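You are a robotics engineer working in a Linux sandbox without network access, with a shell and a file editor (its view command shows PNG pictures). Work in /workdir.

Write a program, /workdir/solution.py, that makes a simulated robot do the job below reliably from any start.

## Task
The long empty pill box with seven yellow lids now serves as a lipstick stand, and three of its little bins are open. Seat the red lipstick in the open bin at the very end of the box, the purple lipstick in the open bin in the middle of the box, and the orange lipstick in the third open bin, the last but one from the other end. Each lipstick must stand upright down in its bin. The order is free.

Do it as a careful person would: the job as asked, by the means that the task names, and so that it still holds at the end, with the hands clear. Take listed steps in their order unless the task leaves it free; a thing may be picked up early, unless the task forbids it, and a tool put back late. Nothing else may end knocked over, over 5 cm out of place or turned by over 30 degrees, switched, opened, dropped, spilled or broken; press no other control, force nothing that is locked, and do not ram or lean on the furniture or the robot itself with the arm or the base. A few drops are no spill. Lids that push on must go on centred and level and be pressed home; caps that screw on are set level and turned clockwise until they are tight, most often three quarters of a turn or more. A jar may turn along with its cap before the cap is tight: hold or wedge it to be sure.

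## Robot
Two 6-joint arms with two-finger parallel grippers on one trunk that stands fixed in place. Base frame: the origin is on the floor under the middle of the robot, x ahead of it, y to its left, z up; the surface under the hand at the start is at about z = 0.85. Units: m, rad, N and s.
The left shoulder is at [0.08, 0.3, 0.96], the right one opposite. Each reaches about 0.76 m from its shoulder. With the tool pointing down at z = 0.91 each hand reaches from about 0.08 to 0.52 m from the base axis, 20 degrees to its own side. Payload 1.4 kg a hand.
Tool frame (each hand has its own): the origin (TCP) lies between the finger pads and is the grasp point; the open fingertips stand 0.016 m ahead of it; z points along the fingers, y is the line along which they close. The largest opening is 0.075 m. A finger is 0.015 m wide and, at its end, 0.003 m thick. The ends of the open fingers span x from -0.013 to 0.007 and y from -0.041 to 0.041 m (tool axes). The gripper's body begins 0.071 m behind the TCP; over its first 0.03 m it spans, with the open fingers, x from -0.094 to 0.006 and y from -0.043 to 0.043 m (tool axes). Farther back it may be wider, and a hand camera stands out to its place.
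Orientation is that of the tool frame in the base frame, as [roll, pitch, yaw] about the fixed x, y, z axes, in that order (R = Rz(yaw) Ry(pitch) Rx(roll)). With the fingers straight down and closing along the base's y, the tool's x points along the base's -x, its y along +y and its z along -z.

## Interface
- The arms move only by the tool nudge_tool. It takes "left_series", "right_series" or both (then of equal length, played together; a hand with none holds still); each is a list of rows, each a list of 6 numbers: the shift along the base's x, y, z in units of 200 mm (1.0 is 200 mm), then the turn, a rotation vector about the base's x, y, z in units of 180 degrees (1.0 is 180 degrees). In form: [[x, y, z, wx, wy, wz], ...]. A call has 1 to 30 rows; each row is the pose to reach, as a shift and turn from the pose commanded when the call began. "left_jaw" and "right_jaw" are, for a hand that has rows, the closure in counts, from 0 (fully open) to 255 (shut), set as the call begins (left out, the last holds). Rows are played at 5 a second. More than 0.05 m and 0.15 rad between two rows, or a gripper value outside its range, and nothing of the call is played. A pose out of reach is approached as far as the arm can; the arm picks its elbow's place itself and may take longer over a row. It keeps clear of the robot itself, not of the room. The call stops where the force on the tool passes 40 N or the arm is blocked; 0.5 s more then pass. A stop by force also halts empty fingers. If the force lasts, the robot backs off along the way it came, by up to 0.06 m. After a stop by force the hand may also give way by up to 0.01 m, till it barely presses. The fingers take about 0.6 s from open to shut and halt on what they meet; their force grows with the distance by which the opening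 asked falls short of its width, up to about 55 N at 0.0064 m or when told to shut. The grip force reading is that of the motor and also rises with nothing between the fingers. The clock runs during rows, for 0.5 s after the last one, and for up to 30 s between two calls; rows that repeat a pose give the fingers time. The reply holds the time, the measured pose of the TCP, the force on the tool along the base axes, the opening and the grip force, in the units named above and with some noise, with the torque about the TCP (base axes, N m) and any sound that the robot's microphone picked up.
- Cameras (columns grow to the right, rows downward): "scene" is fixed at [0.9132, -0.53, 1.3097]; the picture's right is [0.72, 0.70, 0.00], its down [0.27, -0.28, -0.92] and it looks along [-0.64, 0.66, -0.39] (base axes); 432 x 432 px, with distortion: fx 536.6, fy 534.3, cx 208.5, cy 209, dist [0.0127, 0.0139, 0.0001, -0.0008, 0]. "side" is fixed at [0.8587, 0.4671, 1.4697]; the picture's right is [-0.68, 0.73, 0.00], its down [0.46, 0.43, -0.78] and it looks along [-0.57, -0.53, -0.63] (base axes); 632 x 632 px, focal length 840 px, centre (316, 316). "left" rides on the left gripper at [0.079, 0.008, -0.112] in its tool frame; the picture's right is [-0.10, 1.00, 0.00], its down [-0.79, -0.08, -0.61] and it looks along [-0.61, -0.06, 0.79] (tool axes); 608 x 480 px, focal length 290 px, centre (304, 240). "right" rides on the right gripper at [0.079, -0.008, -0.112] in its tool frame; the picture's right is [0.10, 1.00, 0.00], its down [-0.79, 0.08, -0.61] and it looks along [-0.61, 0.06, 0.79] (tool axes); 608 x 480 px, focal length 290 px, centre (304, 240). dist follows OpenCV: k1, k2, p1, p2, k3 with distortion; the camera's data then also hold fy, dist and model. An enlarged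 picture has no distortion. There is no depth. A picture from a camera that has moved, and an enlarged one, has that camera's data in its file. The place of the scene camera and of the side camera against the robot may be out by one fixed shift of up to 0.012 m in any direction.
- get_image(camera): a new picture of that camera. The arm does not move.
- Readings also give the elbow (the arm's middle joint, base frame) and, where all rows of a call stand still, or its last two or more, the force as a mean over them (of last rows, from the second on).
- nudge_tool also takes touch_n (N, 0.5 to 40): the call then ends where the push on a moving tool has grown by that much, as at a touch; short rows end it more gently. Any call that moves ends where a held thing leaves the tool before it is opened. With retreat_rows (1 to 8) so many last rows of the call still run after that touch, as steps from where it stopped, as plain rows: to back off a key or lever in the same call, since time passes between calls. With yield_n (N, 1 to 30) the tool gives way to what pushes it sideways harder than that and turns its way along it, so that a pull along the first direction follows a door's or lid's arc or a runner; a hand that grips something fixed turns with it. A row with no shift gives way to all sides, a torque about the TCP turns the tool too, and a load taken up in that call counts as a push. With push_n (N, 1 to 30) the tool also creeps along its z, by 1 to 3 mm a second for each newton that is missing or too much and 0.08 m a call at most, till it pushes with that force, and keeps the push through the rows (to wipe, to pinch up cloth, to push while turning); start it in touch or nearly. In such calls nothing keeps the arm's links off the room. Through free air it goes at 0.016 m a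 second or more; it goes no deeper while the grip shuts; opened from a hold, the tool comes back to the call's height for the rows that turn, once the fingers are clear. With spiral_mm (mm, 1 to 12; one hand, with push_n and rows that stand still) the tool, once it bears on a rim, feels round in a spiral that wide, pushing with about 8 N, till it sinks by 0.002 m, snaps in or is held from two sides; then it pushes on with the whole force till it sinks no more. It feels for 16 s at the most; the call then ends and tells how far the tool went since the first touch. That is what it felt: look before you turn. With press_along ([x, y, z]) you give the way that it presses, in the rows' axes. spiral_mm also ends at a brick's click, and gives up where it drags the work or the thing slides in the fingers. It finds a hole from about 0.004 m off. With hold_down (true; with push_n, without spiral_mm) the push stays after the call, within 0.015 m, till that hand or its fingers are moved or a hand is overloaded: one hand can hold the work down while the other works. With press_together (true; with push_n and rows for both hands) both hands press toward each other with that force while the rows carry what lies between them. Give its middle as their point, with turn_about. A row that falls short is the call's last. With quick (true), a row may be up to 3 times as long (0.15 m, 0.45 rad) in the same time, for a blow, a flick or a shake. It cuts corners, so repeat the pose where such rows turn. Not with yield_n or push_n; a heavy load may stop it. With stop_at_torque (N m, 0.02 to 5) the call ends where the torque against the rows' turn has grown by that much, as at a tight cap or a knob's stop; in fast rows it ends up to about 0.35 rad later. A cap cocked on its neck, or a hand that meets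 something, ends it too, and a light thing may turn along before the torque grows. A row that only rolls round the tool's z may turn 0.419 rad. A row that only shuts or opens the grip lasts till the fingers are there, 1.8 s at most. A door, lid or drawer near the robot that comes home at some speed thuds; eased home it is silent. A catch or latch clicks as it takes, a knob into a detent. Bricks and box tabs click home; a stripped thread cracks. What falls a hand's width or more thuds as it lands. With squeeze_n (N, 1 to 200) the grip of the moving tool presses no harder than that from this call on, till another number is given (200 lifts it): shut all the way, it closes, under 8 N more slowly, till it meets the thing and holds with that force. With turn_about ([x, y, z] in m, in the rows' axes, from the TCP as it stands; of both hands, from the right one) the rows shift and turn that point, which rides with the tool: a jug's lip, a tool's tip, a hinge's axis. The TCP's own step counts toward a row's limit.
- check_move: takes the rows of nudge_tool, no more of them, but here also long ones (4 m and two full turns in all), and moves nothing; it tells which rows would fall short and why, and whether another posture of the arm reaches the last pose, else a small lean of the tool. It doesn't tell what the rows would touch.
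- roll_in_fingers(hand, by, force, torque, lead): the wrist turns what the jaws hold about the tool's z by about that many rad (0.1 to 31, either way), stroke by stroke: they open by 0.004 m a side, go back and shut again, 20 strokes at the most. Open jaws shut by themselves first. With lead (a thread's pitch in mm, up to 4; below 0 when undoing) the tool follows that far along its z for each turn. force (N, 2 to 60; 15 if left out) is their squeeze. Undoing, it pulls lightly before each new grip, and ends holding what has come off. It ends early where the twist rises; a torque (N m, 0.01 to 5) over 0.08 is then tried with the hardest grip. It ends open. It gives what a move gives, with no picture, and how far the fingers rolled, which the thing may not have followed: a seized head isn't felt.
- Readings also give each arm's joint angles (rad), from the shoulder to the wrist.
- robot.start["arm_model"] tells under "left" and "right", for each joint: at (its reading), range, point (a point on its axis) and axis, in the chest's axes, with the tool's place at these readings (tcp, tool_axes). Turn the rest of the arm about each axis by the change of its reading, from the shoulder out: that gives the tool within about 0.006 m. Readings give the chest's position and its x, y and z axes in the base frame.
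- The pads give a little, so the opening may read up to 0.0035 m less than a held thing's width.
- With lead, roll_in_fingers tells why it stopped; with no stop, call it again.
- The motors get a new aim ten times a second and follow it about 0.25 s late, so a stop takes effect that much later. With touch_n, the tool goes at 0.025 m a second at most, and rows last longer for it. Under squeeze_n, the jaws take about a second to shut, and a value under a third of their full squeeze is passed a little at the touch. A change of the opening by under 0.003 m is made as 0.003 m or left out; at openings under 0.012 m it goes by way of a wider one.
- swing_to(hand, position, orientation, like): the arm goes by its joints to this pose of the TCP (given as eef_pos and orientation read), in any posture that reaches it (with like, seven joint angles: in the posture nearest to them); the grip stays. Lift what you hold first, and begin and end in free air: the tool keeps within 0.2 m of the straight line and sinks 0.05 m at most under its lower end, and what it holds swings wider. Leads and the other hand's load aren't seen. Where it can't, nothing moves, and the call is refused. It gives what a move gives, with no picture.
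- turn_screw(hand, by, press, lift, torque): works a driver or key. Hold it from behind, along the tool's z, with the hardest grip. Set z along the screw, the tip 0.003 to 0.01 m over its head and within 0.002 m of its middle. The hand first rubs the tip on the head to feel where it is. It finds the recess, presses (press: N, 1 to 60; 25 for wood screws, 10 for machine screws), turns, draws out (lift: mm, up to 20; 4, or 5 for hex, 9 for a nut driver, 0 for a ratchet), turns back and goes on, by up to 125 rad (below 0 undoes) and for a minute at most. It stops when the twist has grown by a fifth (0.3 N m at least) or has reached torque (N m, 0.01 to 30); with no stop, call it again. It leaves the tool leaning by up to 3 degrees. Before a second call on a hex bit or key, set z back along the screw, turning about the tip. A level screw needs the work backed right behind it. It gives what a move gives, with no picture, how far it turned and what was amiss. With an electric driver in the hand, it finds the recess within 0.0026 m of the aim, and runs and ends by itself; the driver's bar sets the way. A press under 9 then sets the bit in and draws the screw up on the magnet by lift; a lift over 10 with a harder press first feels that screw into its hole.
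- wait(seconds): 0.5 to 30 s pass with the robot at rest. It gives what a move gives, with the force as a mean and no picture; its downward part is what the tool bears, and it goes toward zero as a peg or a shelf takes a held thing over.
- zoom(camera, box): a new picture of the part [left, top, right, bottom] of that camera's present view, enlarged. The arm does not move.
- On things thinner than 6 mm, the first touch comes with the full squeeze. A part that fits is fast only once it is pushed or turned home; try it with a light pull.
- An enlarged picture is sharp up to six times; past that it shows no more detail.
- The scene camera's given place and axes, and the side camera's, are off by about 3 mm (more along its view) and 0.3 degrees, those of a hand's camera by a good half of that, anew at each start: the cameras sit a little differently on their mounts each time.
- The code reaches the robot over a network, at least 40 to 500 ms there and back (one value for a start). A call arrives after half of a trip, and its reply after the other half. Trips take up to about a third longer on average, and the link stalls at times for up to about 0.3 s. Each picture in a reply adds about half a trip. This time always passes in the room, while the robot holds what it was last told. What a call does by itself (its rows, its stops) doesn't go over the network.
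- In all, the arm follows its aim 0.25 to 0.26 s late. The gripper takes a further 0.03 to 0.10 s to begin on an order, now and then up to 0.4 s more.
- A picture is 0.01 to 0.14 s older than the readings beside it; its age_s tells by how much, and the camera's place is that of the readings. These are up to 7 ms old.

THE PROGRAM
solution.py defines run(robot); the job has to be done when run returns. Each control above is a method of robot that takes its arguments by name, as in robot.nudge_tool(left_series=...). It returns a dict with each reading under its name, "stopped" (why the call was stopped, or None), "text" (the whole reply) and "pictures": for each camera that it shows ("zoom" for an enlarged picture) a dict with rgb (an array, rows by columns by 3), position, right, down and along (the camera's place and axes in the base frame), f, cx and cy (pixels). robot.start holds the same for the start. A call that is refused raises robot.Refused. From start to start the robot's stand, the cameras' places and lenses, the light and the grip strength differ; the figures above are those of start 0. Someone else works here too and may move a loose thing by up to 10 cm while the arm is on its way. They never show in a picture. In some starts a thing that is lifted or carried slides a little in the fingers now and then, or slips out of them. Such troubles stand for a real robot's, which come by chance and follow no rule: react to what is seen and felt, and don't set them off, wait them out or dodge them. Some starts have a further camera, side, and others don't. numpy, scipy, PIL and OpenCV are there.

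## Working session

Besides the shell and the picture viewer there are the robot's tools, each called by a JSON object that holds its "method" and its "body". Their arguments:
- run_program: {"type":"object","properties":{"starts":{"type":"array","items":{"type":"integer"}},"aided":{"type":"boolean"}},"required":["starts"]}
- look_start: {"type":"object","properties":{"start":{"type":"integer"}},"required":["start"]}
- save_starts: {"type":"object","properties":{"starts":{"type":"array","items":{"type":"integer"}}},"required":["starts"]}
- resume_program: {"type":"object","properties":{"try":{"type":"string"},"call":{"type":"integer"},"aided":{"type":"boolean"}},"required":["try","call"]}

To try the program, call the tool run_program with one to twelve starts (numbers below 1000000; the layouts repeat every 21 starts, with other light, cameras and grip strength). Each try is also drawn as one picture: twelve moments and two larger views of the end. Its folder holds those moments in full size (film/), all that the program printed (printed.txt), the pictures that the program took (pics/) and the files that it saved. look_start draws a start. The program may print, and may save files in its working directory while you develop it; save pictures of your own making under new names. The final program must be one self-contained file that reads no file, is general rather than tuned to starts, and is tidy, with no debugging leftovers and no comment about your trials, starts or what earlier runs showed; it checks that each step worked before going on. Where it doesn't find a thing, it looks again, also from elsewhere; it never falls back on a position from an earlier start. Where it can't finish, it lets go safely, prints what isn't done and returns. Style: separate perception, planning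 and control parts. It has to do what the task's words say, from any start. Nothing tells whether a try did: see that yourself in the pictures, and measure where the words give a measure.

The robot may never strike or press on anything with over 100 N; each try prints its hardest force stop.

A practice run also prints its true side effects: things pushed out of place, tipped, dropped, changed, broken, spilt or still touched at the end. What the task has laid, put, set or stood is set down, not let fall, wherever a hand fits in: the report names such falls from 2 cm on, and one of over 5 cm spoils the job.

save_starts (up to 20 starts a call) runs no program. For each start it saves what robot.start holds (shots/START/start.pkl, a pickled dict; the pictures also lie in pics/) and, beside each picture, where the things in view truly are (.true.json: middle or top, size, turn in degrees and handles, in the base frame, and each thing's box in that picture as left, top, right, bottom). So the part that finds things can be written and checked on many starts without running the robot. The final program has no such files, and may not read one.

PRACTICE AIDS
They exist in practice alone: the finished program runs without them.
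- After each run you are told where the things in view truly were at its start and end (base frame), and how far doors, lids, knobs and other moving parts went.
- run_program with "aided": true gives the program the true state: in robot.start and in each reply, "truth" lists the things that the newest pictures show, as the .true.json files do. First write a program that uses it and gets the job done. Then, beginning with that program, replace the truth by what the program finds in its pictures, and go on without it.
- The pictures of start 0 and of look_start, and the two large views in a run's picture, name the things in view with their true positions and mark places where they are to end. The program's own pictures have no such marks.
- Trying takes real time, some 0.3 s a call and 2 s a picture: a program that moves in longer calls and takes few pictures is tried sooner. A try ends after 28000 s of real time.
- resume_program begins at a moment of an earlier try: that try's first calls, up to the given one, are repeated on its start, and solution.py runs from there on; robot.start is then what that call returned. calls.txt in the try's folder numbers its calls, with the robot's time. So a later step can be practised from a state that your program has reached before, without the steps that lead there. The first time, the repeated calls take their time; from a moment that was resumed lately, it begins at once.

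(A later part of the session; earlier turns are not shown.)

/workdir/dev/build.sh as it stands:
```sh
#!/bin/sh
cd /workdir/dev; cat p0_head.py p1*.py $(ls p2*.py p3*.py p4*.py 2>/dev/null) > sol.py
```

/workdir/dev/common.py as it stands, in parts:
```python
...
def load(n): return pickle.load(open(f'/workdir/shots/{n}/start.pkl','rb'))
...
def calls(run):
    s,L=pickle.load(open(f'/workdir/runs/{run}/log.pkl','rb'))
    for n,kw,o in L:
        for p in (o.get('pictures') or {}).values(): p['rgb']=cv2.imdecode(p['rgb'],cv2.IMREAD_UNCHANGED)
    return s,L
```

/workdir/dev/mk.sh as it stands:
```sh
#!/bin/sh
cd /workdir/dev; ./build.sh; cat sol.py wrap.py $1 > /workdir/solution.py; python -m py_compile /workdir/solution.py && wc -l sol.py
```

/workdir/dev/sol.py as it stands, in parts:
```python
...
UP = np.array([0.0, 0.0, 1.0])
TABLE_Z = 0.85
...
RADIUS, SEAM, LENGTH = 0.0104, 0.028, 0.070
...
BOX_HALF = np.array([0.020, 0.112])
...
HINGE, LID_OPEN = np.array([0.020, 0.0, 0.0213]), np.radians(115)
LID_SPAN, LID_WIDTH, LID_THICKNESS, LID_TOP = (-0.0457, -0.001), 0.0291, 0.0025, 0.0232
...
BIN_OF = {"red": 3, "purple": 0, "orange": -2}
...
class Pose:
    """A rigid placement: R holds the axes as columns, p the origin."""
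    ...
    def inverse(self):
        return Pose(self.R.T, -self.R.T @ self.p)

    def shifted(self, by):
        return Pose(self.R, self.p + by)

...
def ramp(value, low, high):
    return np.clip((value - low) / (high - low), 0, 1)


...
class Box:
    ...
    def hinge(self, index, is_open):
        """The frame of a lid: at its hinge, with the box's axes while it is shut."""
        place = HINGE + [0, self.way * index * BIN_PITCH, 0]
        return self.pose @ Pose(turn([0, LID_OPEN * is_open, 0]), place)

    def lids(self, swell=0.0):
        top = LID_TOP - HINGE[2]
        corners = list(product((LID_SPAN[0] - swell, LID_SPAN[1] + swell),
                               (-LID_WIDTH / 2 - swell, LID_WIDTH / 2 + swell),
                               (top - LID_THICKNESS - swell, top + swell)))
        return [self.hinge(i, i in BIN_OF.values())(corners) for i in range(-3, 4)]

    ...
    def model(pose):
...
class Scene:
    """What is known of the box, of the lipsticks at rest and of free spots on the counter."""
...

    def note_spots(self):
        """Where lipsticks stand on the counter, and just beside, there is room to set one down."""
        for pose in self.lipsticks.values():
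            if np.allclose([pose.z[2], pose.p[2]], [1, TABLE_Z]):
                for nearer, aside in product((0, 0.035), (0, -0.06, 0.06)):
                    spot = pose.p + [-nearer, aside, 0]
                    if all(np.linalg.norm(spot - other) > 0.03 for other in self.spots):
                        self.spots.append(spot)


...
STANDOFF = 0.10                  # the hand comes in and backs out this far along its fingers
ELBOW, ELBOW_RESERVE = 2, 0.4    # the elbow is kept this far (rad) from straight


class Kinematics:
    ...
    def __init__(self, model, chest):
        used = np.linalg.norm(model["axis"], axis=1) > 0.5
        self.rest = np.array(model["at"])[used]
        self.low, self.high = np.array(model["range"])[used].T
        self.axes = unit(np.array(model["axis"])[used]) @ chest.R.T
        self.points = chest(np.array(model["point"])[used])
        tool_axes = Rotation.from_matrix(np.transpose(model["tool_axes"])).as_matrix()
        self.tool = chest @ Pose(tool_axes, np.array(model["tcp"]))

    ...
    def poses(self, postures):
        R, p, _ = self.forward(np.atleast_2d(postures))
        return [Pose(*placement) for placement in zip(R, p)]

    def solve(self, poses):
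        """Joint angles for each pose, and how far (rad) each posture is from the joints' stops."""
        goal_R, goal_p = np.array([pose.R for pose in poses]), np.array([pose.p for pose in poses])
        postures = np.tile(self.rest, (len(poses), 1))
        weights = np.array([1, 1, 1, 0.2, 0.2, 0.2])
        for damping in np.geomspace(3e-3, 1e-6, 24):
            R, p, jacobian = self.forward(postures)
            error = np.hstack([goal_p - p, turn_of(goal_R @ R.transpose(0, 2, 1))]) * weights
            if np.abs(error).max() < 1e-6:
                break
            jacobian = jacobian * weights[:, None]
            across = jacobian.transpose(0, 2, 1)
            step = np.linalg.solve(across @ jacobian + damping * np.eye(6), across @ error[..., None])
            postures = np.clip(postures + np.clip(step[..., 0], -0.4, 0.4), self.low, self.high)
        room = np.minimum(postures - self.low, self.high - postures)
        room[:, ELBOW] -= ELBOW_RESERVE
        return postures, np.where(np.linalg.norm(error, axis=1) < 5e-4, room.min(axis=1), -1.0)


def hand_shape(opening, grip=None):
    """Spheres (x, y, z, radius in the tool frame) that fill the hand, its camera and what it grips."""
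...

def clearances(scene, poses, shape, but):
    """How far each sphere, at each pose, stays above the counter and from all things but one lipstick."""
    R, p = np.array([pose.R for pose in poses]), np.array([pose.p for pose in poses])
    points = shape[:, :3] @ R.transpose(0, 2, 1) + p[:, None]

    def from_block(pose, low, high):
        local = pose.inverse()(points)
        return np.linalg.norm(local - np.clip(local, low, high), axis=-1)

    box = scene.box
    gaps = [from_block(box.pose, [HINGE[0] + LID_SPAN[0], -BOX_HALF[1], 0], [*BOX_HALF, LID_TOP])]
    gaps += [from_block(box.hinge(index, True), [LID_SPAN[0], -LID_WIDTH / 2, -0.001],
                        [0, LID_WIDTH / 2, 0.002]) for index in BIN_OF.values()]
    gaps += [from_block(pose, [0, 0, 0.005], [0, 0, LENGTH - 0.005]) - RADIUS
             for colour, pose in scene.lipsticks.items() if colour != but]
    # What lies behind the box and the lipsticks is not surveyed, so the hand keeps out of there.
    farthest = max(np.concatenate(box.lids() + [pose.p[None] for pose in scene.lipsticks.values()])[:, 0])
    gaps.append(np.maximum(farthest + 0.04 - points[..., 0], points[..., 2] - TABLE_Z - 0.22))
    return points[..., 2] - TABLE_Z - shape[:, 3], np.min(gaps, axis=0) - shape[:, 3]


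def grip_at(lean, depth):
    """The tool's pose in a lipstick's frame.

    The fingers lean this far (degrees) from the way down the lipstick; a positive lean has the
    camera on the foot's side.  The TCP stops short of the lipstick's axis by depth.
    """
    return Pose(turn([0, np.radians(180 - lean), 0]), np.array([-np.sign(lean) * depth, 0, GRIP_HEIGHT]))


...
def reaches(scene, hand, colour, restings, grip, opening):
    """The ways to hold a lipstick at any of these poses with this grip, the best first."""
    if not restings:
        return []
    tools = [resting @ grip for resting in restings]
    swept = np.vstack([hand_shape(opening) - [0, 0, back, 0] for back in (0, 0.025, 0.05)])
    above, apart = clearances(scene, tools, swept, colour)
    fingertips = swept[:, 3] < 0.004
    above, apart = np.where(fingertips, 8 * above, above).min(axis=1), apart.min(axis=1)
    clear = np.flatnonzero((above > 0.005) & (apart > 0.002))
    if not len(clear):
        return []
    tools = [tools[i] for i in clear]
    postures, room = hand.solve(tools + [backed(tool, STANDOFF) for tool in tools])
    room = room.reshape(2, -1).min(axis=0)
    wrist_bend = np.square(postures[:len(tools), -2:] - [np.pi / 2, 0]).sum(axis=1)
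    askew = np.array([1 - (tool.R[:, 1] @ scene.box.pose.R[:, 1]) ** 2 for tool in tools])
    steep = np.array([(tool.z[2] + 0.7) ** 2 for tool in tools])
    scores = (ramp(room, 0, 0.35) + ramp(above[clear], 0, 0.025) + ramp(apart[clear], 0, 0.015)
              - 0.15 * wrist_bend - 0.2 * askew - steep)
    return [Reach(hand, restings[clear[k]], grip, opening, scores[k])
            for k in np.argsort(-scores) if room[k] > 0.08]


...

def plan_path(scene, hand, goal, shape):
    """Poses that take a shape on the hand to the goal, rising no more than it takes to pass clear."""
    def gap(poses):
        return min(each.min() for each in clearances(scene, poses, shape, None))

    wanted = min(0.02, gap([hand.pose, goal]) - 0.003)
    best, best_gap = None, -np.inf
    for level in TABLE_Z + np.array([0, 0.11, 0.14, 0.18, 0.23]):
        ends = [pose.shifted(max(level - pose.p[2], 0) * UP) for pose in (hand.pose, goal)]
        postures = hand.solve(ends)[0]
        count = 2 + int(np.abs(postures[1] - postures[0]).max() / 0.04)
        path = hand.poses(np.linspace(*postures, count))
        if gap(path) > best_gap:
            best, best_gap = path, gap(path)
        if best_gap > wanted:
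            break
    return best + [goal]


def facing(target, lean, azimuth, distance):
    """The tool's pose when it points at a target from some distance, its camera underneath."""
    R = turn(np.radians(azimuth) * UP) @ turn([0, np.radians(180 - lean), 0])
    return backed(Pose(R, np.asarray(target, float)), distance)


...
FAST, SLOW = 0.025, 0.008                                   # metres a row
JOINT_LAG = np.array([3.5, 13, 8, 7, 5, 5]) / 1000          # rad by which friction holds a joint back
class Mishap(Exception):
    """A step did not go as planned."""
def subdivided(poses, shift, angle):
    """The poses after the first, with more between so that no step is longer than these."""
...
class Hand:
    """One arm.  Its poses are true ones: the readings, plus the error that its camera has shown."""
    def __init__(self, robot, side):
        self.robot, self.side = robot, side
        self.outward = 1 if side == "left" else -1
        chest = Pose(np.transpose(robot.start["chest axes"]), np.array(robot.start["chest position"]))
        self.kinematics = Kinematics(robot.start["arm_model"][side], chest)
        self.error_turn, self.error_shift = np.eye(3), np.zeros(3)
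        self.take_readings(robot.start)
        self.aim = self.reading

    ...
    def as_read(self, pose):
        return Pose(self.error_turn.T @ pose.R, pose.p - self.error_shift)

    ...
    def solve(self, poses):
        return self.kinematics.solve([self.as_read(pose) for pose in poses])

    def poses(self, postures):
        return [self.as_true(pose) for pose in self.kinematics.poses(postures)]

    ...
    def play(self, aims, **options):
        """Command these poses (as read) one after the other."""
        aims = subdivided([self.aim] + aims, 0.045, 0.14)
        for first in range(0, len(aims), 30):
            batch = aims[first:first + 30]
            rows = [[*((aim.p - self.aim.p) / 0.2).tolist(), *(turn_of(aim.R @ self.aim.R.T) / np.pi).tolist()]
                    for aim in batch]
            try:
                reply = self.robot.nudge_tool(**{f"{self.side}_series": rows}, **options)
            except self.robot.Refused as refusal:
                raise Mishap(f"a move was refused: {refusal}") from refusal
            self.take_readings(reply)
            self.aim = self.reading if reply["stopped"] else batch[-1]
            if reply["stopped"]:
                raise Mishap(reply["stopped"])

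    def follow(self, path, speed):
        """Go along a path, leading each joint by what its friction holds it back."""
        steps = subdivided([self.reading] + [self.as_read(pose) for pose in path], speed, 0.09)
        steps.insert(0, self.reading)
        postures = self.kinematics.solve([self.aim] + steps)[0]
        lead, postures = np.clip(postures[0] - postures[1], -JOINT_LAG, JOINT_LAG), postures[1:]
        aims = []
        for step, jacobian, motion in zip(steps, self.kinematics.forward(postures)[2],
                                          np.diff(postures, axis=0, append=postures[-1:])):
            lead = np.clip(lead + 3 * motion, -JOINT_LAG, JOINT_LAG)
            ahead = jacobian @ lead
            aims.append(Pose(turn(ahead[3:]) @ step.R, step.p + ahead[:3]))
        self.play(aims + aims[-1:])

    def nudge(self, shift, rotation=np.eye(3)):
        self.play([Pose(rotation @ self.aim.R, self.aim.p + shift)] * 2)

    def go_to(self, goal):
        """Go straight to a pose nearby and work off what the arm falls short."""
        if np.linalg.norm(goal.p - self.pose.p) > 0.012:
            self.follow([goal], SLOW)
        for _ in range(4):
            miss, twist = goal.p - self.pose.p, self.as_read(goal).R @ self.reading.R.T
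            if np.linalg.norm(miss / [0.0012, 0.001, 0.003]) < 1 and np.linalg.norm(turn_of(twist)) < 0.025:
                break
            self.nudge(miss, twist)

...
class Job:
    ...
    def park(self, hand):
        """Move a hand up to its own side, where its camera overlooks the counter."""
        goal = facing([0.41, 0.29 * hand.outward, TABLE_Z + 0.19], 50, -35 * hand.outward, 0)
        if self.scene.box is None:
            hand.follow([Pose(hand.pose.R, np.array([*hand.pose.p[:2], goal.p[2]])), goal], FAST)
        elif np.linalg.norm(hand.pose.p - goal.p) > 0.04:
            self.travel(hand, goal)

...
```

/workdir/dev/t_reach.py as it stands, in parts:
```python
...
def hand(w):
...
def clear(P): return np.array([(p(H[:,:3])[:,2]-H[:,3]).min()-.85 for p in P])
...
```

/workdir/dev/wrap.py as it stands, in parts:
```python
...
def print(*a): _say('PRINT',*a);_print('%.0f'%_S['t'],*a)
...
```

```bash
cd /workdir/dev; cat > /tmp/a.py <<'E'
import sys;sys.path.insert(0,'/workdir/dev')
from common import *
s,L=calls('008_start25')
print(L[0][2].keys())
print(L[0][2]['text'])
print(L[6][2]['text'][690:])
import collections,re
C=collections.Counter()
for r in ('008_start25','008_start35','008_start8'):
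    s,L=calls(r)
    for n,kw,o in L:
        for l in o['text'].split('\n'):
            if not re.match(r'(time|left_|right_|chest)',l): C[re.sub(r'-?[\d.]+','N',l)[:200]]+=1
for k,v in C.most_common(40): print(v,k)
print(s['arm_model']['left'])
E
python /tmp/a.py
```

```text
dict_keys(['stopped', 'text', 'time', 'left_eef_pos', 'left_orientation', 'left_force', 'left_wrist_torque', 'left_opening', 'left_grasp_force', 'left_joint angles', 'left_elbow', 'left hand out of reach, approached as far as the arm can', 'right_eef_pos', 'right_orientation', 'right_force', 'right_wrist_torque', 'right_opening', 'right_grasp_force', 'right_joint angles', 'right_elbow', "left joints allow a turn about the tool's z of", 'chest position', 'chest axes', 'pictures'])
time: 2.3
left_eef_pos: [0.3984, 0.298, 1.0073]
left_orientation: [-3.138, 0.002, 3.131]
left_force: [4.4, -0.3, 2.2]
left_wrist_torque: [0.02, 0.06, 0.05]
left_opening: 0.0749
left_grasp_force: 0.2
left_joint angles: [0.005, 0.452, 0.0, 1.159, 1.529, 1.567, -0.005]
left_elbow: [0.1948, 0.2988, 1.1981]
left hand out of reach, approached as far as the arm can: row 7 (row 7: joint 4 at its end (1 is at the shoulder); short by 0.011 m and 0.0 rad)
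right_eef_pos: [0.3995, -0.2994, 0.8848]
right_orientation: [-3.134, 0.011, -3.131]
right_force: [0.2, 0.5, 0.2]
right_wrist_torque: [0.0, -0.02, 0.02]
right_opening: 0.0749
right_grasp_force: 0.0
right_joint angles: [0.007, 0.468, 0.0, 1.627, 1.038, 1.578, -0.005]
right_elbow: [0.1988, -0.2988, 1.196]
left joints allow a turn about the tool's z of: [2.094, -2.094]
chest position: [-0.0, 0.0, 0.9601]
chest axes: [[1.0, 0.0, 0.0], [0.0, 1.0, 0.0], [0.0, 0.0, 1.0]]
oints allow a turn about the tool's z of: [2.094, -2.094]
chest position: [-0.0, 0.0, 0.9601]
chest axes: [[1.0, 0.0, 0.0], [0.0, 1.0, 0.0], [0.0, 0.0, 1.0]]
551 left joints allow a turn about the tool's z of: [N, N]
412 taken
308 right joints allow a turn about the tool's z of: [N, N]
94 left hand out of reach, approached as far as the arm can: row N (row N: joint N at its end (N is at the shoulder); short by N m and N rad)
64 right hand out of reach, approached as far as the arm can: row N (row N: joint N at its end (N is at the shoulder); short by N m and N rad)
53 stops so far: N, the hardest at N N
13 left hand out of reach, approached as far as the arm can: row N (row N: the arm would meet the robot's body; short by N m and N rad)
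11 left hand out of reach, approached as far as the arm can: row N (row N: the arm would meet the other arm; short by N m and N rad)
9 left hand out of reach, approached as far as the arm can: row N (row N: the arm can't take that pose from this posture; short by N m and N rad)
5 left hand out of reach, approached as far as the arm can: row N (row N: the arm is stretched; short by N m and N rad)
1 stopped in row N (left hand): the force on the tool passed its limit at N N (the readings are from after the stop); the commanded pose is now the measured one
{'at': [0.00367, 0.46199, 0.0, 1.61879, 1.06552, 1.56608, -0.00332], 'range': [[-2.58309, 3.01942], [-1.53589, 2.05949], [0.0, 0.0], [0.03491, 3.05433], [-1.53589, 1.53589], [0.03491, 3.10669], [-2.05949, 2.05949]], 'point': [[0.06, 0.3, -0.0409], [0.08, 0.2999, 0.0], [0.08, 0.2999, 0.0], [0.1977, 0.2995, 0.2363], [0.4408, 0.2986, 0.1691], [0.4799, 0.2984, 0.0949], [0.4403, 0.2984, 0.0598]], 'axis': [[0.0, 0.0, -1.0], [0.0037, 1.0, 0.0], [0.0, 0.0, 0.0], [0.0037, 1.0, 0.0], [0.0037, 1.0, 0.0], [1.0, -0.0037, -0.0049], [0.0049, 0.0048, 1.0]], 'slides': [False, False, False, False, False, False, False], 'tcp': [0.3956, 0.2981, -0.071], 'tool_axes': [[-1.0, 0.007, 0.0048], [0.007, 1.0, -0.0048], [-0.0049, -0.0048, -1.0]]}
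```

```bash
cd /workdir/dev; python - <<'E'
import re
p=open('p2_plan.py').read()
p=p.replace('''ELBOW, ELBOW_RESERVE = 2, 0.4    # the elbow is kept this far (rad) from straight
''','''JOINT_RESERVE = np.array([0.06, 0.06, 0.4, 0.06, 0.06, 0.06])   # rad kept from each joint's stops
''')
p=p.replace('''        self.low, self.high = np.array(model["range"])[used].T
''','''        self.low, self.high = np.array(model["range"])[used].T + [JOINT_RESERVE, -JOINT_RESERVE]
''')
p=p.replace('''        """Joint angles for each pose, and how far (rad) each posture is from the joints' stops."""''',
'''        """Joint angles for each pose, or as near as they come, and their room (rad; -1 if out of reach)."""''')
p=p.replace('''        room = np.minimum(postures - self.low, self.high - postures)
        room[:, ELBOW] -= ELBOW_RESERVE
        return postures, np.where(np.linalg.norm(error, axis=1) < 5e-4, room.min(axis=1), -1.0)
''','''        room = np.minimum(postures - self.low, self.high - postures).min(axis=1)
        return postures, np.where(np.linalg.norm(error, axis=1) < 5e-4, room, -1.0)
''')
p=p.replace("ramp(room, 0, 0.35)","ramp(room, 0, 0.3)").replace("if room[k] > 0.08]","if room[k] > 0.04]")
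a=p.index('def clearances');b=p.index('def grip_at')
p=p[:a]+'''def obstacles(scene, but):
    """The box and all lipsticks but one as rounded blocks: (pose, low corner, high corner, radius)."""
    blocks = [(pose, [0, 0, 0.005], [0, 0, LENGTH - 0.005], RADIUS)
              for colour, pose in scene.lipsticks.items() if colour != but]
    if scene.box is not None:
        blocks.append((scene.box.pose, [HINGE[0] + LID_SPAN[0], -BOX_HALF[1], 0], [*BOX_HALF, LID_TOP], 0))
        blocks += [(scene.box.hinge(index, True), [LID_SPAN[0], -LID_WIDTH / 2, -0.001],
                    [0, LID_WIDTH / 2, 0.002], 0) for index in BIN_OF.values()]
    return blocks


def clearances(scene, poses, shape, but):
    """How far each sphere, at each pose, stays above the counter and from all things but one lipstick."""
    R, p = np.array([pose.R for pose in poses]), np.array([pose.p for pose in poses])
    points = shape[:, :3] @ R.transpose(0, 2, 1) + p[:, None]
    heights = points[..., 2] - TABLE_Z
    # What lies behind the box and the lipsticks is not surveyed, so the hand keeps out of there.
    gaps = np.maximum(scene.farthest() + 0.04 - points[..., 0], heights - 0.22)
    for pose, low, high, radius in obstacles(scene, but):
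        local = pose.inverse()(points)
        gaps = np.minimum(gaps, np.linalg.norm(local - np.clip(local, low, high), axis=-1) - radius)
    return heights - shape[:, 3], gaps - shape[:, 3]


'''+p[b:]
a=p.index('def plan_path');b=p.index('def facing')
p=p[:a]+'''def plan_path(scene, hand, goal, shape):
    """Poses that take a shape on the hand to the goal, rising no more than it takes to pass clear."""
    def gap(poses):
        return min(each.min() for each in clearances(scene, poses, shape, None))

    ends = [hand.pose, goal]
    wanted = min(0.02, gap(ends) - 0.003)
    best, best_gap = None, -np.inf
    for level in TABLE_Z + np.array([0, 0.11, 0.14, 0.18, 0.23]):
        raised = [pose.shifted(max(level - pose.p[2], 0) * UP) for pose in ends]
        corners = hand.solve([ends[0], *raised, ends[1]])[0]
        path = hand.poses(np.vstack([np.linspace(a, b, 2 + int(np.abs(b - a).max() / 0.06))[1:]
                                     for a, b in zip(corners, corners[1:]) if np.any(a != b)] or corners))
        if gap(path) > best_gap:
            best, best_gap = path, gap(path)
        if best_gap > wanted:
            break
    return best


'''+p[b:]
open('p2_plan.py','w').write(p)

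p=open('p1_percept_b.py').read()
p=p.replace('''    def note_spots(self):''','''    def farthest(self):
        """How far ahead the known things reach."""
        corners = [] if self.box is None else list(np.concatenate(self.box.lids()))
        return max((point[0] for point in corners + [pose.p for pose in self.lipsticks.values()]), default=0.55)

    def note_spots(self):''')
open('p1_percept_b.py','w').write(p+'\n')

p=open('p3_control.py').read()
p=p.replace('''            self.aim = self.reading if reply["stopped"] else batch[-1]
            if reply["stopped"]:
                raise Mishap(reply["stopped"])
''','''            cut_short = reply["stopped"] or ("out of reach" in reply["text"] and "a pose is out of reach")
            self.aim = self.reading if cut_short else batch[-1]
            if cut_short:
                raise Mishap(cut_short)
''')
a=p.index('    def follow');b=p.index('    def nudge')
p=p[:a]+'''    def follow(self, path, speed):
        """Go along a path, leading each joint by what its friction holds it back."""
        steps = subdivided([self.reading] + [self.as_read(pose) for pose in path], speed, 0.09)
        aimed, *postures = self.kinematics.solve([self.aim, self.reading] + steps)[0]
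        lead, leading = aimed - postures[0], []
        for posture, motion in zip(postures, np.diff(postures, axis=0, append=postures[-1:])):
            lead = np.clip(lead + 3 * motion, -JOINT_LAG, JOINT_LAG)
            leading.append(posture + lead)
        self.play(self.kinematics.poses(leading + leading[-1:]))

'''+p[b:]
open('p3_control.py','w').write(p)

p=open('p4_task.py').read()
p=p.replace('''        if self.scene.box is None:
            hand.follow([Pose(hand.pose.R, np.array([*hand.pose.p[:2], goal.p[2]])), goal], FAST)
        elif np.linalg''','''        if np.linalg''')
open('p4_task.py','w').write(p)
E
./mk.sh; cat > /tmp/a.py <<'E'
import sys;sys.path.insert(0,'/workdir/dev')
from common import *
from sol import *
class R: start=load(25)
h=Hand(R,'left');sc=Scene()
goal = facing([0.41, 0.29, TABLE_Z + 0.19], 50, -35, 0)
P=plan_path(sc,h,goal,hand_shape(0.075))
for p in P: print(p.p,p.z,clearances(sc,[p],hand_shape(.075),None)[0].min())
print(h.solve([goal]))
E
python /tmp/a.py
```

```text
1241 sol.py
[0.4013 0.2966 0.8973] [ 0.0669 -0.0554 -0.9962] 0.02922061026073136
[0.4046 0.2959 0.9099] [ 0.1316 -0.1039 -0.9858] 0.04035594707935458
[0.4075 0.2953 0.9229] [ 0.1964 -0.1502 -0.969 ] 0.05235508488371082
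[0.4099 0.2948 0.9364] [ 0.2603 -0.194  -0.9458] 0.06523635308070469
[0.4119 0.2943 0.9503] [ 0.3228 -0.2355 -0.9167] 0.07900401720453648
[0.4133 0.2938 0.9645] [ 0.3829 -0.2747 -0.882 ] 0.09364699928393933
[0.4141 0.2933 0.9791] [ 0.4401 -0.3116 -0.8422] 0.10913778682265046
[0.4143 0.2926 0.994 ] [ 0.4936 -0.3463 -0.7977] 0.12543157251107467
[0.4136 0.2919 1.0091] [ 0.543  -0.3791 -0.7493] 0.14246566375455022
[0.4122 0.2911 1.0245] [ 0.5878 -0.4101 -0.6974] 0.16015919680571006
[0.41 0.29 1.04] [ 0.6275 -0.4394 -0.6428] 0.17830529587829294
(array([[-0.1723, -0.1773,  1.92  ,  0.6975,  0.9998, -0.5693]]), array([0.7343]))
```

```bash
cd /workdir/dev; python - <<'E'
p=open('p2_plan.py').read()
p=p.replace('''for a, b in zip(corners, corners[1:]) if np.any(a != b)] or corners))''','''for a, b in zip(corners, corners[1:])]))''')
open('p2_plan.py','w').write(p)
E
./mk.sh
```

```text
1241 sol.py
```

{"method": "run_program", "body": {"starts": [25,35]}}

```text
start 25: the program ran to its end; ended at 208 s after 105 calls; force stops 0; side effects: none; picture: runs/009_start25/film.png
truly, at the start (base frame, m): red lipstick middle [0.53, 0.12, 0.882], turned -90.0 degrees; monday cell of the morning pill box top [0.63, 0.095, 0.853], turned -90.0 degrees; purple lipstick middle [0.53, 0.0, 0.882], turned -90.0 degrees; thursday cell of the morning pill box top [0.63, 0.0, 0.853], turned -90.0 degrees; orange lipstick middle [0.53, -0.12, 0.882], turned -90.0 degrees; saturday cell of the morning pill box top [0.63, -0.063, 0.853], turned -90.0 degrees; lipstick cap middle [0.53, -0.12, 0.899], turned -90.0 degrees; lipstick cap middle [0.53, 0.12, 0.899], turned -90.0 degrees; oils drawer middle [0.621, 0.314, 0.716], slid to 0.0 (shut 0.0, open 0.312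); sunday lid of the morning pill box middle [0.627, -0.095, 0.872], turned to -0.0 degrees (shut 0.0, open 115.0); cuticle pusher middle [0.705, 0.298, 0.854], turned -86.0 degrees; battery drawer middle [0.621, -0.164, 0.716], slid to 0.0 (shut 0.0, open 0.312); rechargeable battery middle [0.722, -0.259, 0.857], turned 80.0 degrees; lipstick cap middle [0.53, 0.0, 0.899], turned -90.0 degrees; tuesday lid of the morning pill box middle [0.627, 0.064, 0.872], turned to -0.0 degrees (shut 0.0, open 115.0); monday lid of the evening pill box middle [0.516, -0.605, 0.872], turned to -0.0 degrees (shut 0.0, open 115.0)
truly, at the end (base frame, m): red lipstick middle [0.632, 0.093, 0.885], turned -79.0 degrees; monday cell of the morning pill box top [0.63, 0.095, 0.853], turned -90.0 degrees; purple lipstick middle [0.635, -0.002, 0.885], turned -69.0 degrees; thursday cell of the morning pill box top [0.63, 0.0, 0.853], turned -90.0 degrees; orange lipstick middle [0.632, -0.063, 0.885], turned -108.0 degrees; saturday cell of the morning pill box top [0.63, -0.063, 0.853], turned -90.0 degrees; lipstick cap middle [0.632, 0.093, 0.902], turned -79.0 degrees; sunday lid of the morning pill box middle [0.627, -0.095, 0.872], turned to -0.0 degrees (shut 0.0, open 115.0); lipstick cap middle [0.632, -0.063, 0.902], turned -108.0 degrees; cuticle pusher middle [0.705, 0.298, 0.854], turned -86.0 degrees; monday lid of the morning pill box middle [0.661, 0.095, 0.892], turned to 115.0 degrees (shut 0.0, open 115.0); tuesday lid of the morning pill box middle [0.627, 0.064, 0.872], turned to -0.0 degrees (shut 0.0, open 115.0); rechargeable battery middle [0.722, -0.259, 0.857], turned 80.0 degrees; saturday lid of the morning pill box middle [0.661, -0.063, 0.892], turned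 to 115.0 degrees (shut 0.0, open 115.0); rechargeable battery middle [0.722, -0.199, 0.857], turned -82.0 degrees; friday lid of the morning pill box middle [0.627, -0.032, 0.872], turned to -0.0 degrees (shut 0.0, open 115.0)
truly, parts that move: oils drawer slides from 0 (shut) to 312 (open) mm: 0 at the start, 0 to 0 on the way, 0 at the end; sunday lid of the morning pill box turns from 0 (shut) to 115 (open) degrees: -0 at the start, -0 to -0 on the way, -0 at the end; battery drawer slides from 0 (shut) to 312 (open) mm: 0 at the start, 0 to 0 on the way, 0 at the end; tuesday lid of the morning pill box turns from 0 (shut) to 115 (open) degrees: -0 at the start, -0 to -0 on the way, -0 at the end; monday lid of the evening pill box turns from 0 (shut) to 115 (open) degrees: -0 at the start, -0 to -0 on the way, -0 at the end; monday lid of the morning pill box turns from 0 (shut) to 115 (open) degrees: 115 at the start, 115 to 115 on the way, 115 at the end; saturday lid of the morning pill box turns from 0 (shut) to 115 (open) degrees: 115 at the start, 115 to 115 on the way, 115 at the end; wednesday lid of the morning pill box turns from 0 (shut) to 115 (open) degrees: -0 at the start, -0 to -0 on the way, -0 at the end
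208 All three lipsticks stand in their bins.

start 35: the program ran to its end; ended at 431 s after 249 calls; force stops 0; side effects: none; picture: runs/009_start35/film.png
truly, at the start (base frame, m): red lipstick middle [0.48, 0.12, 0.882], turned -90.0 degrees; monday cell of the morning pill box top [0.58, 0.095, 0.853], turned -90.0 degrees; purple lipstick middle [0.48, 0.0, 0.882], turned -90.0 degrees; thursday cell of the morning pill box top [0.58, 0.0, 0.853], turned -90.0 degrees; orange lipstick middle [0.48, -0.12, 0.882], turned -90.0 degrees; saturday cell of the morning pill box top [0.58, -0.063, 0.853], turned -90.0 degrees; lipstick cap middle [0.48, 0.12, 0.899], turned -90.0 degrees; lipstick cap middle [0.48, -0.12, 0.899], turned -90.0 degrees; oils drawer middle [0.571, 0.314, 0.716], slid to 0.0 (shut 0.0, open 0.312); cuticle pusher middle [0.655, 0.298, 0.854], turned -86.0 degrees; sunday lid of the morning pill box middle [0.577, -0.095, 0.872], turned to -0.0 degrees (shut 0.0, open 115.0); battery drawer middle [0.571, -0.164, 0.716], slid to 0.0 (shut 0.0, open 0.312); rechargeable battery middle [0.672, -0.259, 0.857], turned 80.0 degrees; rechargeable battery middle [0.688, -0.291, 0.857], turned -70.0 degrees; monday lid of the morning pill box middle [0.611, 0.095, 0.892], turned to 115.0 degrees (shut 0.0, open 115.0); rechargeable battery middle [0.672, -0.199, 0.857], turned -82.0 degrees
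truly, at the end (base frame, m): red lipstick middle [0.493, 0.099, 0.86], turned -75.0 degrees; monday cell of the morning pill box top [0.58, 0.095, 0.853], turned -90.0 degrees; purple lipstick middle [0.58, 0.003, 0.885], turned -102.0 degrees; thursday cell of the morning pill box top [0.58, 0.0, 0.853], turned -90.0 degrees; orange lipstick middle [0.576, -0.062, 0.885], turned -100.0 degrees; saturday cell of the morning pill box top [0.58, -0.063, 0.853], turned -90.0 degrees; lipstick cap middle [0.476, 0.094, 0.86], turned -75.0 degrees; sunday lid of the morning pill box middle [0.577, -0.095, 0.872], turned to -0.0 degrees (shut 0.0, open 115.0); lipstick cap middle [0.577, -0.062, 0.902], turned -100.0 degrees; cuticle pusher middle [0.655, 0.298, 0.854], turned -86.0 degrees; monday lid of the morning pill box middle [0.611, 0.095, 0.892], turned to 115.0 degrees (shut 0.0, open 115.0); rechargeable battery middle [0.672, -0.259, 0.857], turned 80.0 degrees; tuesday lid of the morning pill box middle [0.577, 0.064, 0.872], turned to -0.0 degrees (shut 0.0, open 115.0); rechargeable battery middle [0.672, -0.199, 0.857], turned -82.0 degrees; rechargeable battery middle [0.688, -0.291, 0.857], turned -70.0 degrees; saturday lid of the morning pill box middle [0.611, -0.063, 0.892], turned to 115.0 degrees (shut 0.0, open 115.0)
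truly, parts that move: oils drawer slides from 0 (shut) to 312 (open) mm: 0 at the start, 0 to 0 on the way, 0 at the end; sunday lid of the morning pill box turns from 0 (shut) to 115 (open) degrees: -0 at the start, -0 to -0 on the way, -0 at the end; battery drawer slides from 0 (shut) to 312 (open) mm: 0 at the start, 0 to 0 on the way, 0 at the end; monday lid of the morning pill box turns from 0 (shut) to 115 (open) degrees: 115 at the start, 115 to 115 on the way, 115 at the end; tuesday lid of the morning pill box turns from 0 (shut) to 115 (open) degrees: -0 at the start, -0 to -0 on the way, -0 at the end; wednesday lid of the morning pill box turns from 0 (shut) to 115 (open) degrees: -0 at the start, -0 to -0 on the way, -0 at the end; thursday lid of the morning pill box turns from 0 (shut) to 115 (open) degrees: 115 at the start, 115 to 115 on the way, 115 at the end; friday lid of the morning pill box turns from 0 (shut) to 115 (open) degrees: -0 at the start, -0 to -0 on the way, -0 at the end
41 Starting over: stopped in row 12 (left hand): the held thing left the tool; the commanded pose is now the measured one
168 Starting over: the red lipstick is not where it was
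194 Starting over: the red lipstick is not where it was
219 Starting over: the red lipstick is not where it was
245 Starting over: the red lipstick is not where it was
268 Starting over: the red lipstick is not where it was
295 Starting over: the red lipstick is not where it was
321 Starting over: the red lipstick is not where it was
345 Starting over: the red lipstick is not where it was
370 Starting over: the red lipstick is not where it was
396 Starting over: the red lipstick is not where it was
421 Starting over: the red lipstick is not where it was
430 Not seated: red.
```

```bash
cd /workdir; cut -c1-190 runs/009_start25/trace.txt | sed -n 20,175p
```

```text
  11.6 #6   lip purple ('[527.2 -2.4 849.9]', '[-0.4 0.4 57.3]', '0.98')
  11.6 #6   lip orange ('[528.4 -121.6 849.9]', '[-0.3 0.6 57.3]', '0.99')
  11.6 #6 PICK red left lean 45 th 45 az -10 at [528.5 121.4 850.0] ax [-0.0 -0.0 1.0] op 0.050 sc 2.98
  23.7 #8   follow left to [458.9 133.6 972.7] miss [1.6 -0.0 0.9] [-0.0 -0.3 0.1] op 49.9
  23.7 #9   box ('[635.2 -7.3 845.8]', '[-1.7 -0.2 -0.5]', '0.92')
  23.7 #9   error left [2.9 -0.0 -4.3] [2.5 -0.3 -0.6]
  23.7 #9   lip purple ('[533.1 -2.2 849.8]', '[-0.4 -0.4 57.3]', '0.99')
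  23.7 #9   lip orange ('[532.6 -121.6 849.8]', '[-0.2 -0.5 57.3]', '0.99')
  23.7 #9   lip red ('[535.5 116.5 848.1]', '[1.0 -0.6 57.3]', '0.99')
  27.4 #10   follow left to [505.1 121.5 931.9] miss [1.0 -0.2 1.8] [-0.3 -0.3 -0.2] op 49.9
  28.7 #11   nudge [1.0 -0.2 1.8] at [507.3 121.2 932.5]
  29.9 #12   nudge [-2.2 0.3 -0.5] at [506.0 121.6 931.8]
  29.9 #13   lip red ('[534.4 118.7 849.2]', '[0.7 -0.6 57.3]', '0.99')
  33.0 #14   follow left to [535.0 118.2 901.1] miss [1.3 -0.5 1.8] [-0.2 -0.5 -0.1] op 49.9
  34.3 #15   nudge [1.3 -0.5 1.8] at [536.8 117.4 901.4]
  35.5 #16   nudge [-1.7 0.8 -0.2] at [536.3 116.9 901.7]
  36.8 #17   nudge [-1.2 1.3 -0.5] at [536.2 118.5 900.8]
  38.1 #18   nudge [-1.1 -0.3 0.4] at [535.5 118.8 900.2]
  38.1 #19   lip red ('[535.8 118.9 848.5]', '[-0.3 -0.3 57.3]', '0.99')
  43.1 #20 shut 0.0204
  45.4 #21   follow left to [535.2 119.3 937.8] miss [1.9 -0.6 2.3] [-0.2 -0.2 -0.0] op 20.4
  45.4 #22   box ('[634.5 -0.7 851.3]', '[-0.0 -0.1 -0.3]', '0.91')
  45.4 #22   error left [2.9 -0.0 -5.4] [2.5 -0.2 -0.6]
  45.4 #22   held red ('[533.8 119.7 882.9]', '[0.5 0.2 57.3]', 'slid', '[0.8 -0.2 0.1]', '0.4')
  45.4 #22   lip purple ('[540.6 -7.3 842.9]', '[2.7 -4.6 57.0]', '0.89')
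  45.4 #22   lip orange None
  45.4 #22 PUT red left lean 45 th 45 az 0 at [634.8 94.6 853.0] ax [-0.0 0.0 1.0] op 0.050 sc 2.98
  50.9 #23   follow left to [633.8 94.4 942.5] miss [1.4 0.4 1.6] [-0.2 0.1 0.3] op 20.4
  50.9 #24   box ('[636.7 -0.9 848.0]', '[-0.1 -0.6 -0.0]', '0.94')
  50.9 #24   error left [2.9 -0.0 -3.2] [2.6 0.4 -0.7]
  50.9 #24   held red ('[632.6 94.7 891.5]', '[0.4 -0.8 57.3]', 'slid', '[-0.3 0.3 -0.1]', '0.6')
  52.7 #25   nudge [2.8 0.4 -0.5] at [635.3 93.6 944.5]
  54.0 #26   nudge [-0.1 0.9 -1.9] at [634.7 94.6 941.0]
  54.0 #27   box ('[636.4 0.2 849.9]', '[-0.0 -0.0 0.0]', '0.94')
  54.0 #27   error left [2.9 -0.0 -3.0] [2.6 0.4 -0.7]
  54.0 #27   held red ('[635.0 94.4 889.4]', '[0.3 0.2 57.3]', 'slid', '[0.2 -0.3 -0.2]', '0.5')
  56.7 #28   follow left to [634.7 94.6 914.8] miss [2.7 -1.6 7.3] [-0.3 -1.0 -0.0] op 20.4
  58.0 #29   nudge [-0.0 -0.0 -3.7] at [633.7 95.7 905.7]
  59.2 #30   nudge [-0.0 -0.0 -2.0] at [633.9 95.7 905.5]
  60.5 #31   nudge [-0.0 -0.0 -2.0] at [635.0 94.9 905.3]
  61.8 #32   nudge [-0.0 -0.0 -2.0] at [635.7 94.8 905.4]
  63.0 #33   nudge [-0.0 -0.0 -2.0] at [636.5 94.5 905.5]
  64.3 #34   nudge [-0.0 -0.0 -2.0] at [637.8 94.1 905.2]
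  65.6 #35 sunk [637.9 93.8 905.2] to 903.8
  65.6 #36   box ('[635.2 -0.1 851.0]', '[0.1 0.1 -0.1]', '0.91')
  65.6 #36   error left [2.9 -0.0 -4.2] [2.5 0.3 -0.7]
  65.6 #36   held red ('[638.8 93.8 852.8]', '[-0.6 -0.0 57.3]', 'slid', '[-0.5 0.8 0.6]', '0.9')
  65.6 #36 LET_GO
  72.2 #38   follow left to [566.5 94.5 973.7] miss [-0.4 -0.3 1.8] [0.1 -0.1 0.2] op 50.4
  72.2 #39   box ('[634.7 -3.3 849.5]', '[-0.0 -0.1 -0.2]', '0.94')
  72.2 #39   error left [2.9 -0.0 -3.6] [2.5 0.4 -0.7]
  72.2 #39   lip red ('[638.2 89.8 852.9]', '[0.1 -0.2 57.3]', '0.91')
  72.2 #39 PICK purple left lean 55 th 55 az -20 at [540.6 -7.3 850.0] ax [0.0 -0.0 1.0] op 0.050 sc 2.95
  79.9 #41   follow left to [463.7 20.7 959.4] miss [0.9 -1.2 0.5] [0.3 -0.3 -0.1] op 50.4
  79.9 #42   box ('[631.2 -6.1 849.3]', '[-0.5 1.5 -1.3]', '0.88')
  79.9 #42   error left [2.9 -0.0 -7.2] [3.0 -1.1 -0.6]
  79.9 #42   lip orange ('[528.1 -121.1 849.9]', '[-0.6 -0.3 57.3]', '0.88')
  79.9 #42   lip purple ('[534.5 -4.8 847.5]', '[0.6 -0.8 57.3]', '0.93')
  83.2 #43   follow left to [500.4 7.1 925.3] miss [-0.2 -0.6 1.8] [-0.1 -0.1 -0.1] op 50.4
  83.2 #44   lip purple ('[534.6 -1.2 847.6]', '[0.1 -0.7 57.3]', '0.91')
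  86.3 #45   follow left to [534.7 -1.8 899.6] miss [0.8 -1.2 1.9] [-0.1 -0.2 -0.2] op 50.4
  87.5 #46   nudge [0.8 -1.2 1.9] at [536.1 -2.8 900.0]
  88.8 #47   nudge [-1.4 1.1 -0.4] at [536.1 -2.8 900.2]
  90.1 #48   nudge [-1.4 1.1 -0.6] at [536.2 -2.7 900.3]
  91.3 #49   nudge [-1.5 1.0 -0.7] at [534.8 -1.5 897.4]
  91.3 #50   lip purple ('[534.3 -0.9 848.0]', '[-1.3 -0.2 57.3]', '0.95')
  96.4 #51 shut 0.0194
  98.7 #52   follow left to [533.6 -0.9 933.3] miss [1.0 -1.4 4.3] [-0.2 -0.2 0.1] op 19.4
  98.7 #53   box ('[635.1 -1.6 850.4]', '[0.2 -0.4 -0.6]', '0.90')
  98.7 #53   error left [2.9 -0.0 -6.9] [2.8 -0.7 -0.6]
  98.7 #53   held purple ('[532.5 0.1 882.2]', '[-0.2 0.1 57.3]', 'slid', '[2.3 -1.0 2.3]', '1.2')
  98.7 #53   lip orange ('[532.2 -119.4 849.5]', '[-0.0 -1.1 57.3]', '0.76')
  98.7 #53 PUT purple left lean 54 th 54 az -1 at [634.6 -1.9 853.0] ax [0.0 0.0 1.0] op 0.050 sc 2.94
 104.4 #54   follow left to [634.8 -1.5 938.1] miss [1.8 -0.4 1.7] [0.1 -0.2 0.2] op 19.4
 104.4 #55   box ('[637.4 0.0 847.6]', '[0.1 -1.0 0.0]', '0.95')
 104.4 #55   error left [2.9 -0.0 -4.5] [2.7 0.3 -0.7]
 104.4 #55   held purple ('[632.7 -1.6 891.5]', '[0.1 0.4 57.3]', 'slid', '[0.8 0.1 -0.2]', '1.1')
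 106.3 #56   nudge [3.1 1.2 -0.5] at [637.6 -0.5 937.6]
 107.6 #57   nudge [-1.4 0.6 0.7] at [636.7 -0.1 935.2]
 108.8 #58   nudge [-0.5 0.2 3.1] at [634.4 1.8 927.3]
 110.1 #59   nudge [1.8 -1.7 11.0] at [637.2 -0.5 945.6]
 110.1 #60   box ('[636.1 -0.4 850.6]', '[-0.0 -0.0 -0.0]', '0.95')
 110.1 #60   error left [2.9 -0.0 -5.1] [2.8 0.3 -0.7]
 110.1 #60   held purple ('[637.2 -1.1 897.7]', '[-0.6 1.0 57.3]', 'slid', '[-0.0 0.1 -0.0]', '0.4')
 113.0 #61   follow left to [637.2 -0.5 910.3] miss [2.1 -1.0 5.8] [-0.4 -0.6 -0.0] op 19.4
 114.3 #62   nudge [-0.0 -0.0 -5.0] at [636.0 -0.0 901.6]
 115.5 #63   nudge [-0.0 -0.0 -2.3] at [636.5 -0.2 901.6]
 116.8 #64   nudge [-0.0 -0.0 -2.3] at [637.3 -0.6 901.1]
 118.1 #65   nudge [-0.0 -0.0 -2.0] at [638.4 -1.1 901.2]
 119.3 #66   nudge [-0.0 -0.0 -2.0] at [638.9 -1.2 901.2]
 120.6 #67   nudge [-0.0 -0.0 -2.0] at [639.8 -1.5 900.9]
 121.9 #68 sunk [639.4 -1.9 900.8] to 899.3
 121.9 #69   box ('[634.8 -1.1 850.1]', '[-0.1 -0.2 -0.2]', '0.90')
 121.9 #69   error left [2.9 -0.0 -5.2] [2.9 0.5 -0.7]
 121.9 #69   held purple ('[639.9 -3.3 853.2]', '[-0.9 1.3 57.3]', 'slid', '[-0.2 -0.5 -0.1]', '0.5')
 121.9 #69 LET_GO
 128.4 #71   follow left to [558.5 -1.6 959.1] miss [-0.7 -0.8 2.1] [-0.0 -0.1 0.4] op 50.4
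 128.4 #72   box ('[633.0 -4.2 849.1]', '[-0.0 0.7 -0.5]', '0.92')
 128.4 #72   error left [2.9 -0.0 -5.3] [2.9 -0.3 -0.6]
 128.4 #72   lip purple ('[641.0 -6.5 852.8]', '[0.3 0.5 57.3]', '0.83')
 128.4 #72 PICK orange right lean 45 th 45 az 10 at [532.2 -119.4 850.0] ax [-0.0 0.0 1.0] op 0.050 sc 2.98
 135.8 #73   follow left to [410.0 290.0 1040.0] miss [0.0 -0.6 -2.0] [-0.1 0.3 0.0] op 50.4
 142.4 #75   follow right to [462.6 -131.7 972.7] miss [0.8 -0.6 1.5] [0.1 -0.4 -0.1] op 49.9
 142.4 #76   box ('[629.0 15.3 858.4]', '[2.9 0.2 0.7]', '0.90')
 142.4 #76   error right [-3.4 -0.2 -16.6] [-1.3 3.0 0.3]
 142.4 #76   lip orange ('[528.4 -112.4 849.4]', '[0.7 0.3 57.3]', '1.00')
 145.7 #77   follow right to [497.7 -117.6 933.2] miss [0.5 0.6 1.8] [0.3 -0.4 0.1] op 49.9
 145.7 #78   lip orange ('[528.9 -114.6 849.0]', '[0.6 0.5 57.3]', '0.92')
 148.8 #79   follow right to [529.4 -114.2 900.9] miss [0.8 0.4 1.2] [0.4 -0.3 0.1] op 49.9
 148.8 #80   lip orange ('[530.4 -114.6 847.9]', '[-0.0 0.4 57.3]', '1.00')
 153.6 #81 shut 0.0192
 155.9 #82   follow right to [530.5 -113.9 938.8] miss [0.3 0.2 3.8] [0.3 -0.5 -0.1] op 19.2
 155.9 #83   box ('[632.0 7.4 849.8]', '[0.2 -0.4 0.7]', '0.90')
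 155.9 #83   error right [-3.4 -0.2 -15.4] [-1.5 3.4 0.3]
 155.9 #83   held orange ('[528.8 -115.5 882.9]', '[0.6 1.8 57.3]', 'slid', '[-2.6 -1.9 -1.4]', '1.9')
 155.9 #83 PUT orange right lean 45 th 45 az 2 at [632.2 -56.3 853.0] ax [0.0 -0.0 1.0] op 0.050 sc 2.97
 161.4 #84   follow right to [633.0 -56.7 944.3] miss [1.1 0.3 1.8] [0.2 -0.4 -0.3] op 19.2
 161.4 #85   box ('[629.3 8.5 850.6]', '[-0.2 -0.1 0.3]', '0.92')
 161.4 #85   error right [-3.4 -0.2 -16.2] [-1.3 3.4 0.3]
 161.4 #85   held orange ('[630.4 -56.4 888.7]', '[0.8 0.2 57.3]', 'slid', '[-0.3 0.3 0.3]', '0.4')
 164.1 #86   follow right to [631.9 -57.0 916.1] miss [1.0 0.0 5.1] [0.3 -0.8 0.2] op 19.2
 165.4 #87   nudge [-0.0 -0.0 -5.0] at [631.2 -57.0 906.6]
 166.7 #88   nudge [-0.0 -0.0 -2.0] at [631.8 -56.3 906.5]
 167.9 #89   nudge [-0.0 -0.0 -2.0] at [632.1 -56.0 906.4]
 169.2 #90   nudge [-0.0 -0.0 -2.0] at [632.8 -55.9 906.3]
 170.5 #91   nudge [-0.0 -0.0 -2.0] at [633.6 -55.5 906.4]
 171.7 #92   nudge [-0.0 -0.0 -2.0] at [633.9 -55.4 906.1]
 173.0 #93   nudge [-0.0 -0.0 -2.0] at [633.9 -55.6 906.0]
 174.2 #94 sunk [633.7 -55.8 906.0] to 905.1
 174.2 #95   box ('[629.0 8.6 850.5]', '[0.1 -0.3 0.4]', '0.92')
 174.2 #95   error right [-3.4 -0.2 -16.6] [-1.4 3.7 0.3]
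 174.2 #95   held orange ('[631.5 -55.1 853.1]', '[0.1 -0.1 57.3]', 'slid', '[-1.3 -0.3 0.5]', '0.2')
 174.2 #95 LET_GO
 180.8 #97   follow right to [562.7 -59.0 976.1] miss [-0.2 -0.5 2.2] [-0.1 -0.2 -0.2] op 50.4
 180.8 #98   box ('[626.7 8.9 850.6]', '[0.2 0.3 0.2]', '0.91')
 180.8 #98   error right [-3.4 -0.2 -17.3] [-1.6 3.5 0.3]
 180.8 #98   lip orange ('[630.7 -54.5 852.9]', '[0.0 -0.0 57.3]', '0.96')
 180.8 #98 INSPECT
 186.3 #99   follow right to [410.0 -290.0 1040.0] miss [1.1 -1.7 0.4] [0.0 -0.1 -0.0] op 50.4
 191.6 #100   follow left to [533.0 42.8 986.5] miss [-1.8 1.6 -1.0] [0.2 0.2 0.0] op 50.4
 191.6 #101   box ('[634.0 -2.6 848.2]', '[0.4 -0.3 0.0]', '0.91')
 191.6 #101   error left [2.9 -0.0 -3.2] [2.5 0.1 -0.6]
 191.6 #101   lip red ('[637.1 89.5 852.8]', '[-0.3 0.4 57.3]', '0.95')
 191.6 #101   lip purple ('[640.3 -6.1 852.8]', '[-0.1 0.1 57.3]', '0.94')
 191.6 #101   lip orange ('[636.1 -68.0 852.9]', '[0.2 0.2 57.3]', '0.89')
 197.4 #102   follow left to [410.0 290.0 1040.0] miss [-1.5 1.0 -2.3] [-0.2 0.2 -0.1] op 50.4
 202.5 #103   follow right to [539.0 -37.8 986.5] miss [-0.2 -1.1 -0.2] [-0.3 0.1 -0.2] op 50.4
 202.5 #104   box ('[627.9 10.7 848.8]', '[0.1 0.1 0.4]', '0.92')
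 202.5 #104   error right [-3.4 -0.2 -16.1] [-1.7 3.4 0.3]
 202.5 #104   lip red ('[631.0 105.0 852.9]', '[-0.1 -0.0 57.3]', '0.89')
 202.5 #104   lip purple ('[634.3 9.6 852.8]', '[0.0 -0.1 57.3]', '0.95')
 202.5 #104   lip orange ('[632.0 -53.3 853.0]', '[-0.1 0.2 57.3]', '0.99')
 208.2 #105   follow right to [410.0 -290.0 1040.0] miss [2.8 -1.4 1.3] [0.0 -0.7 0.1] op 50.4
 208.2 #105 PRINT All three lipsticks stand in their bins.
```

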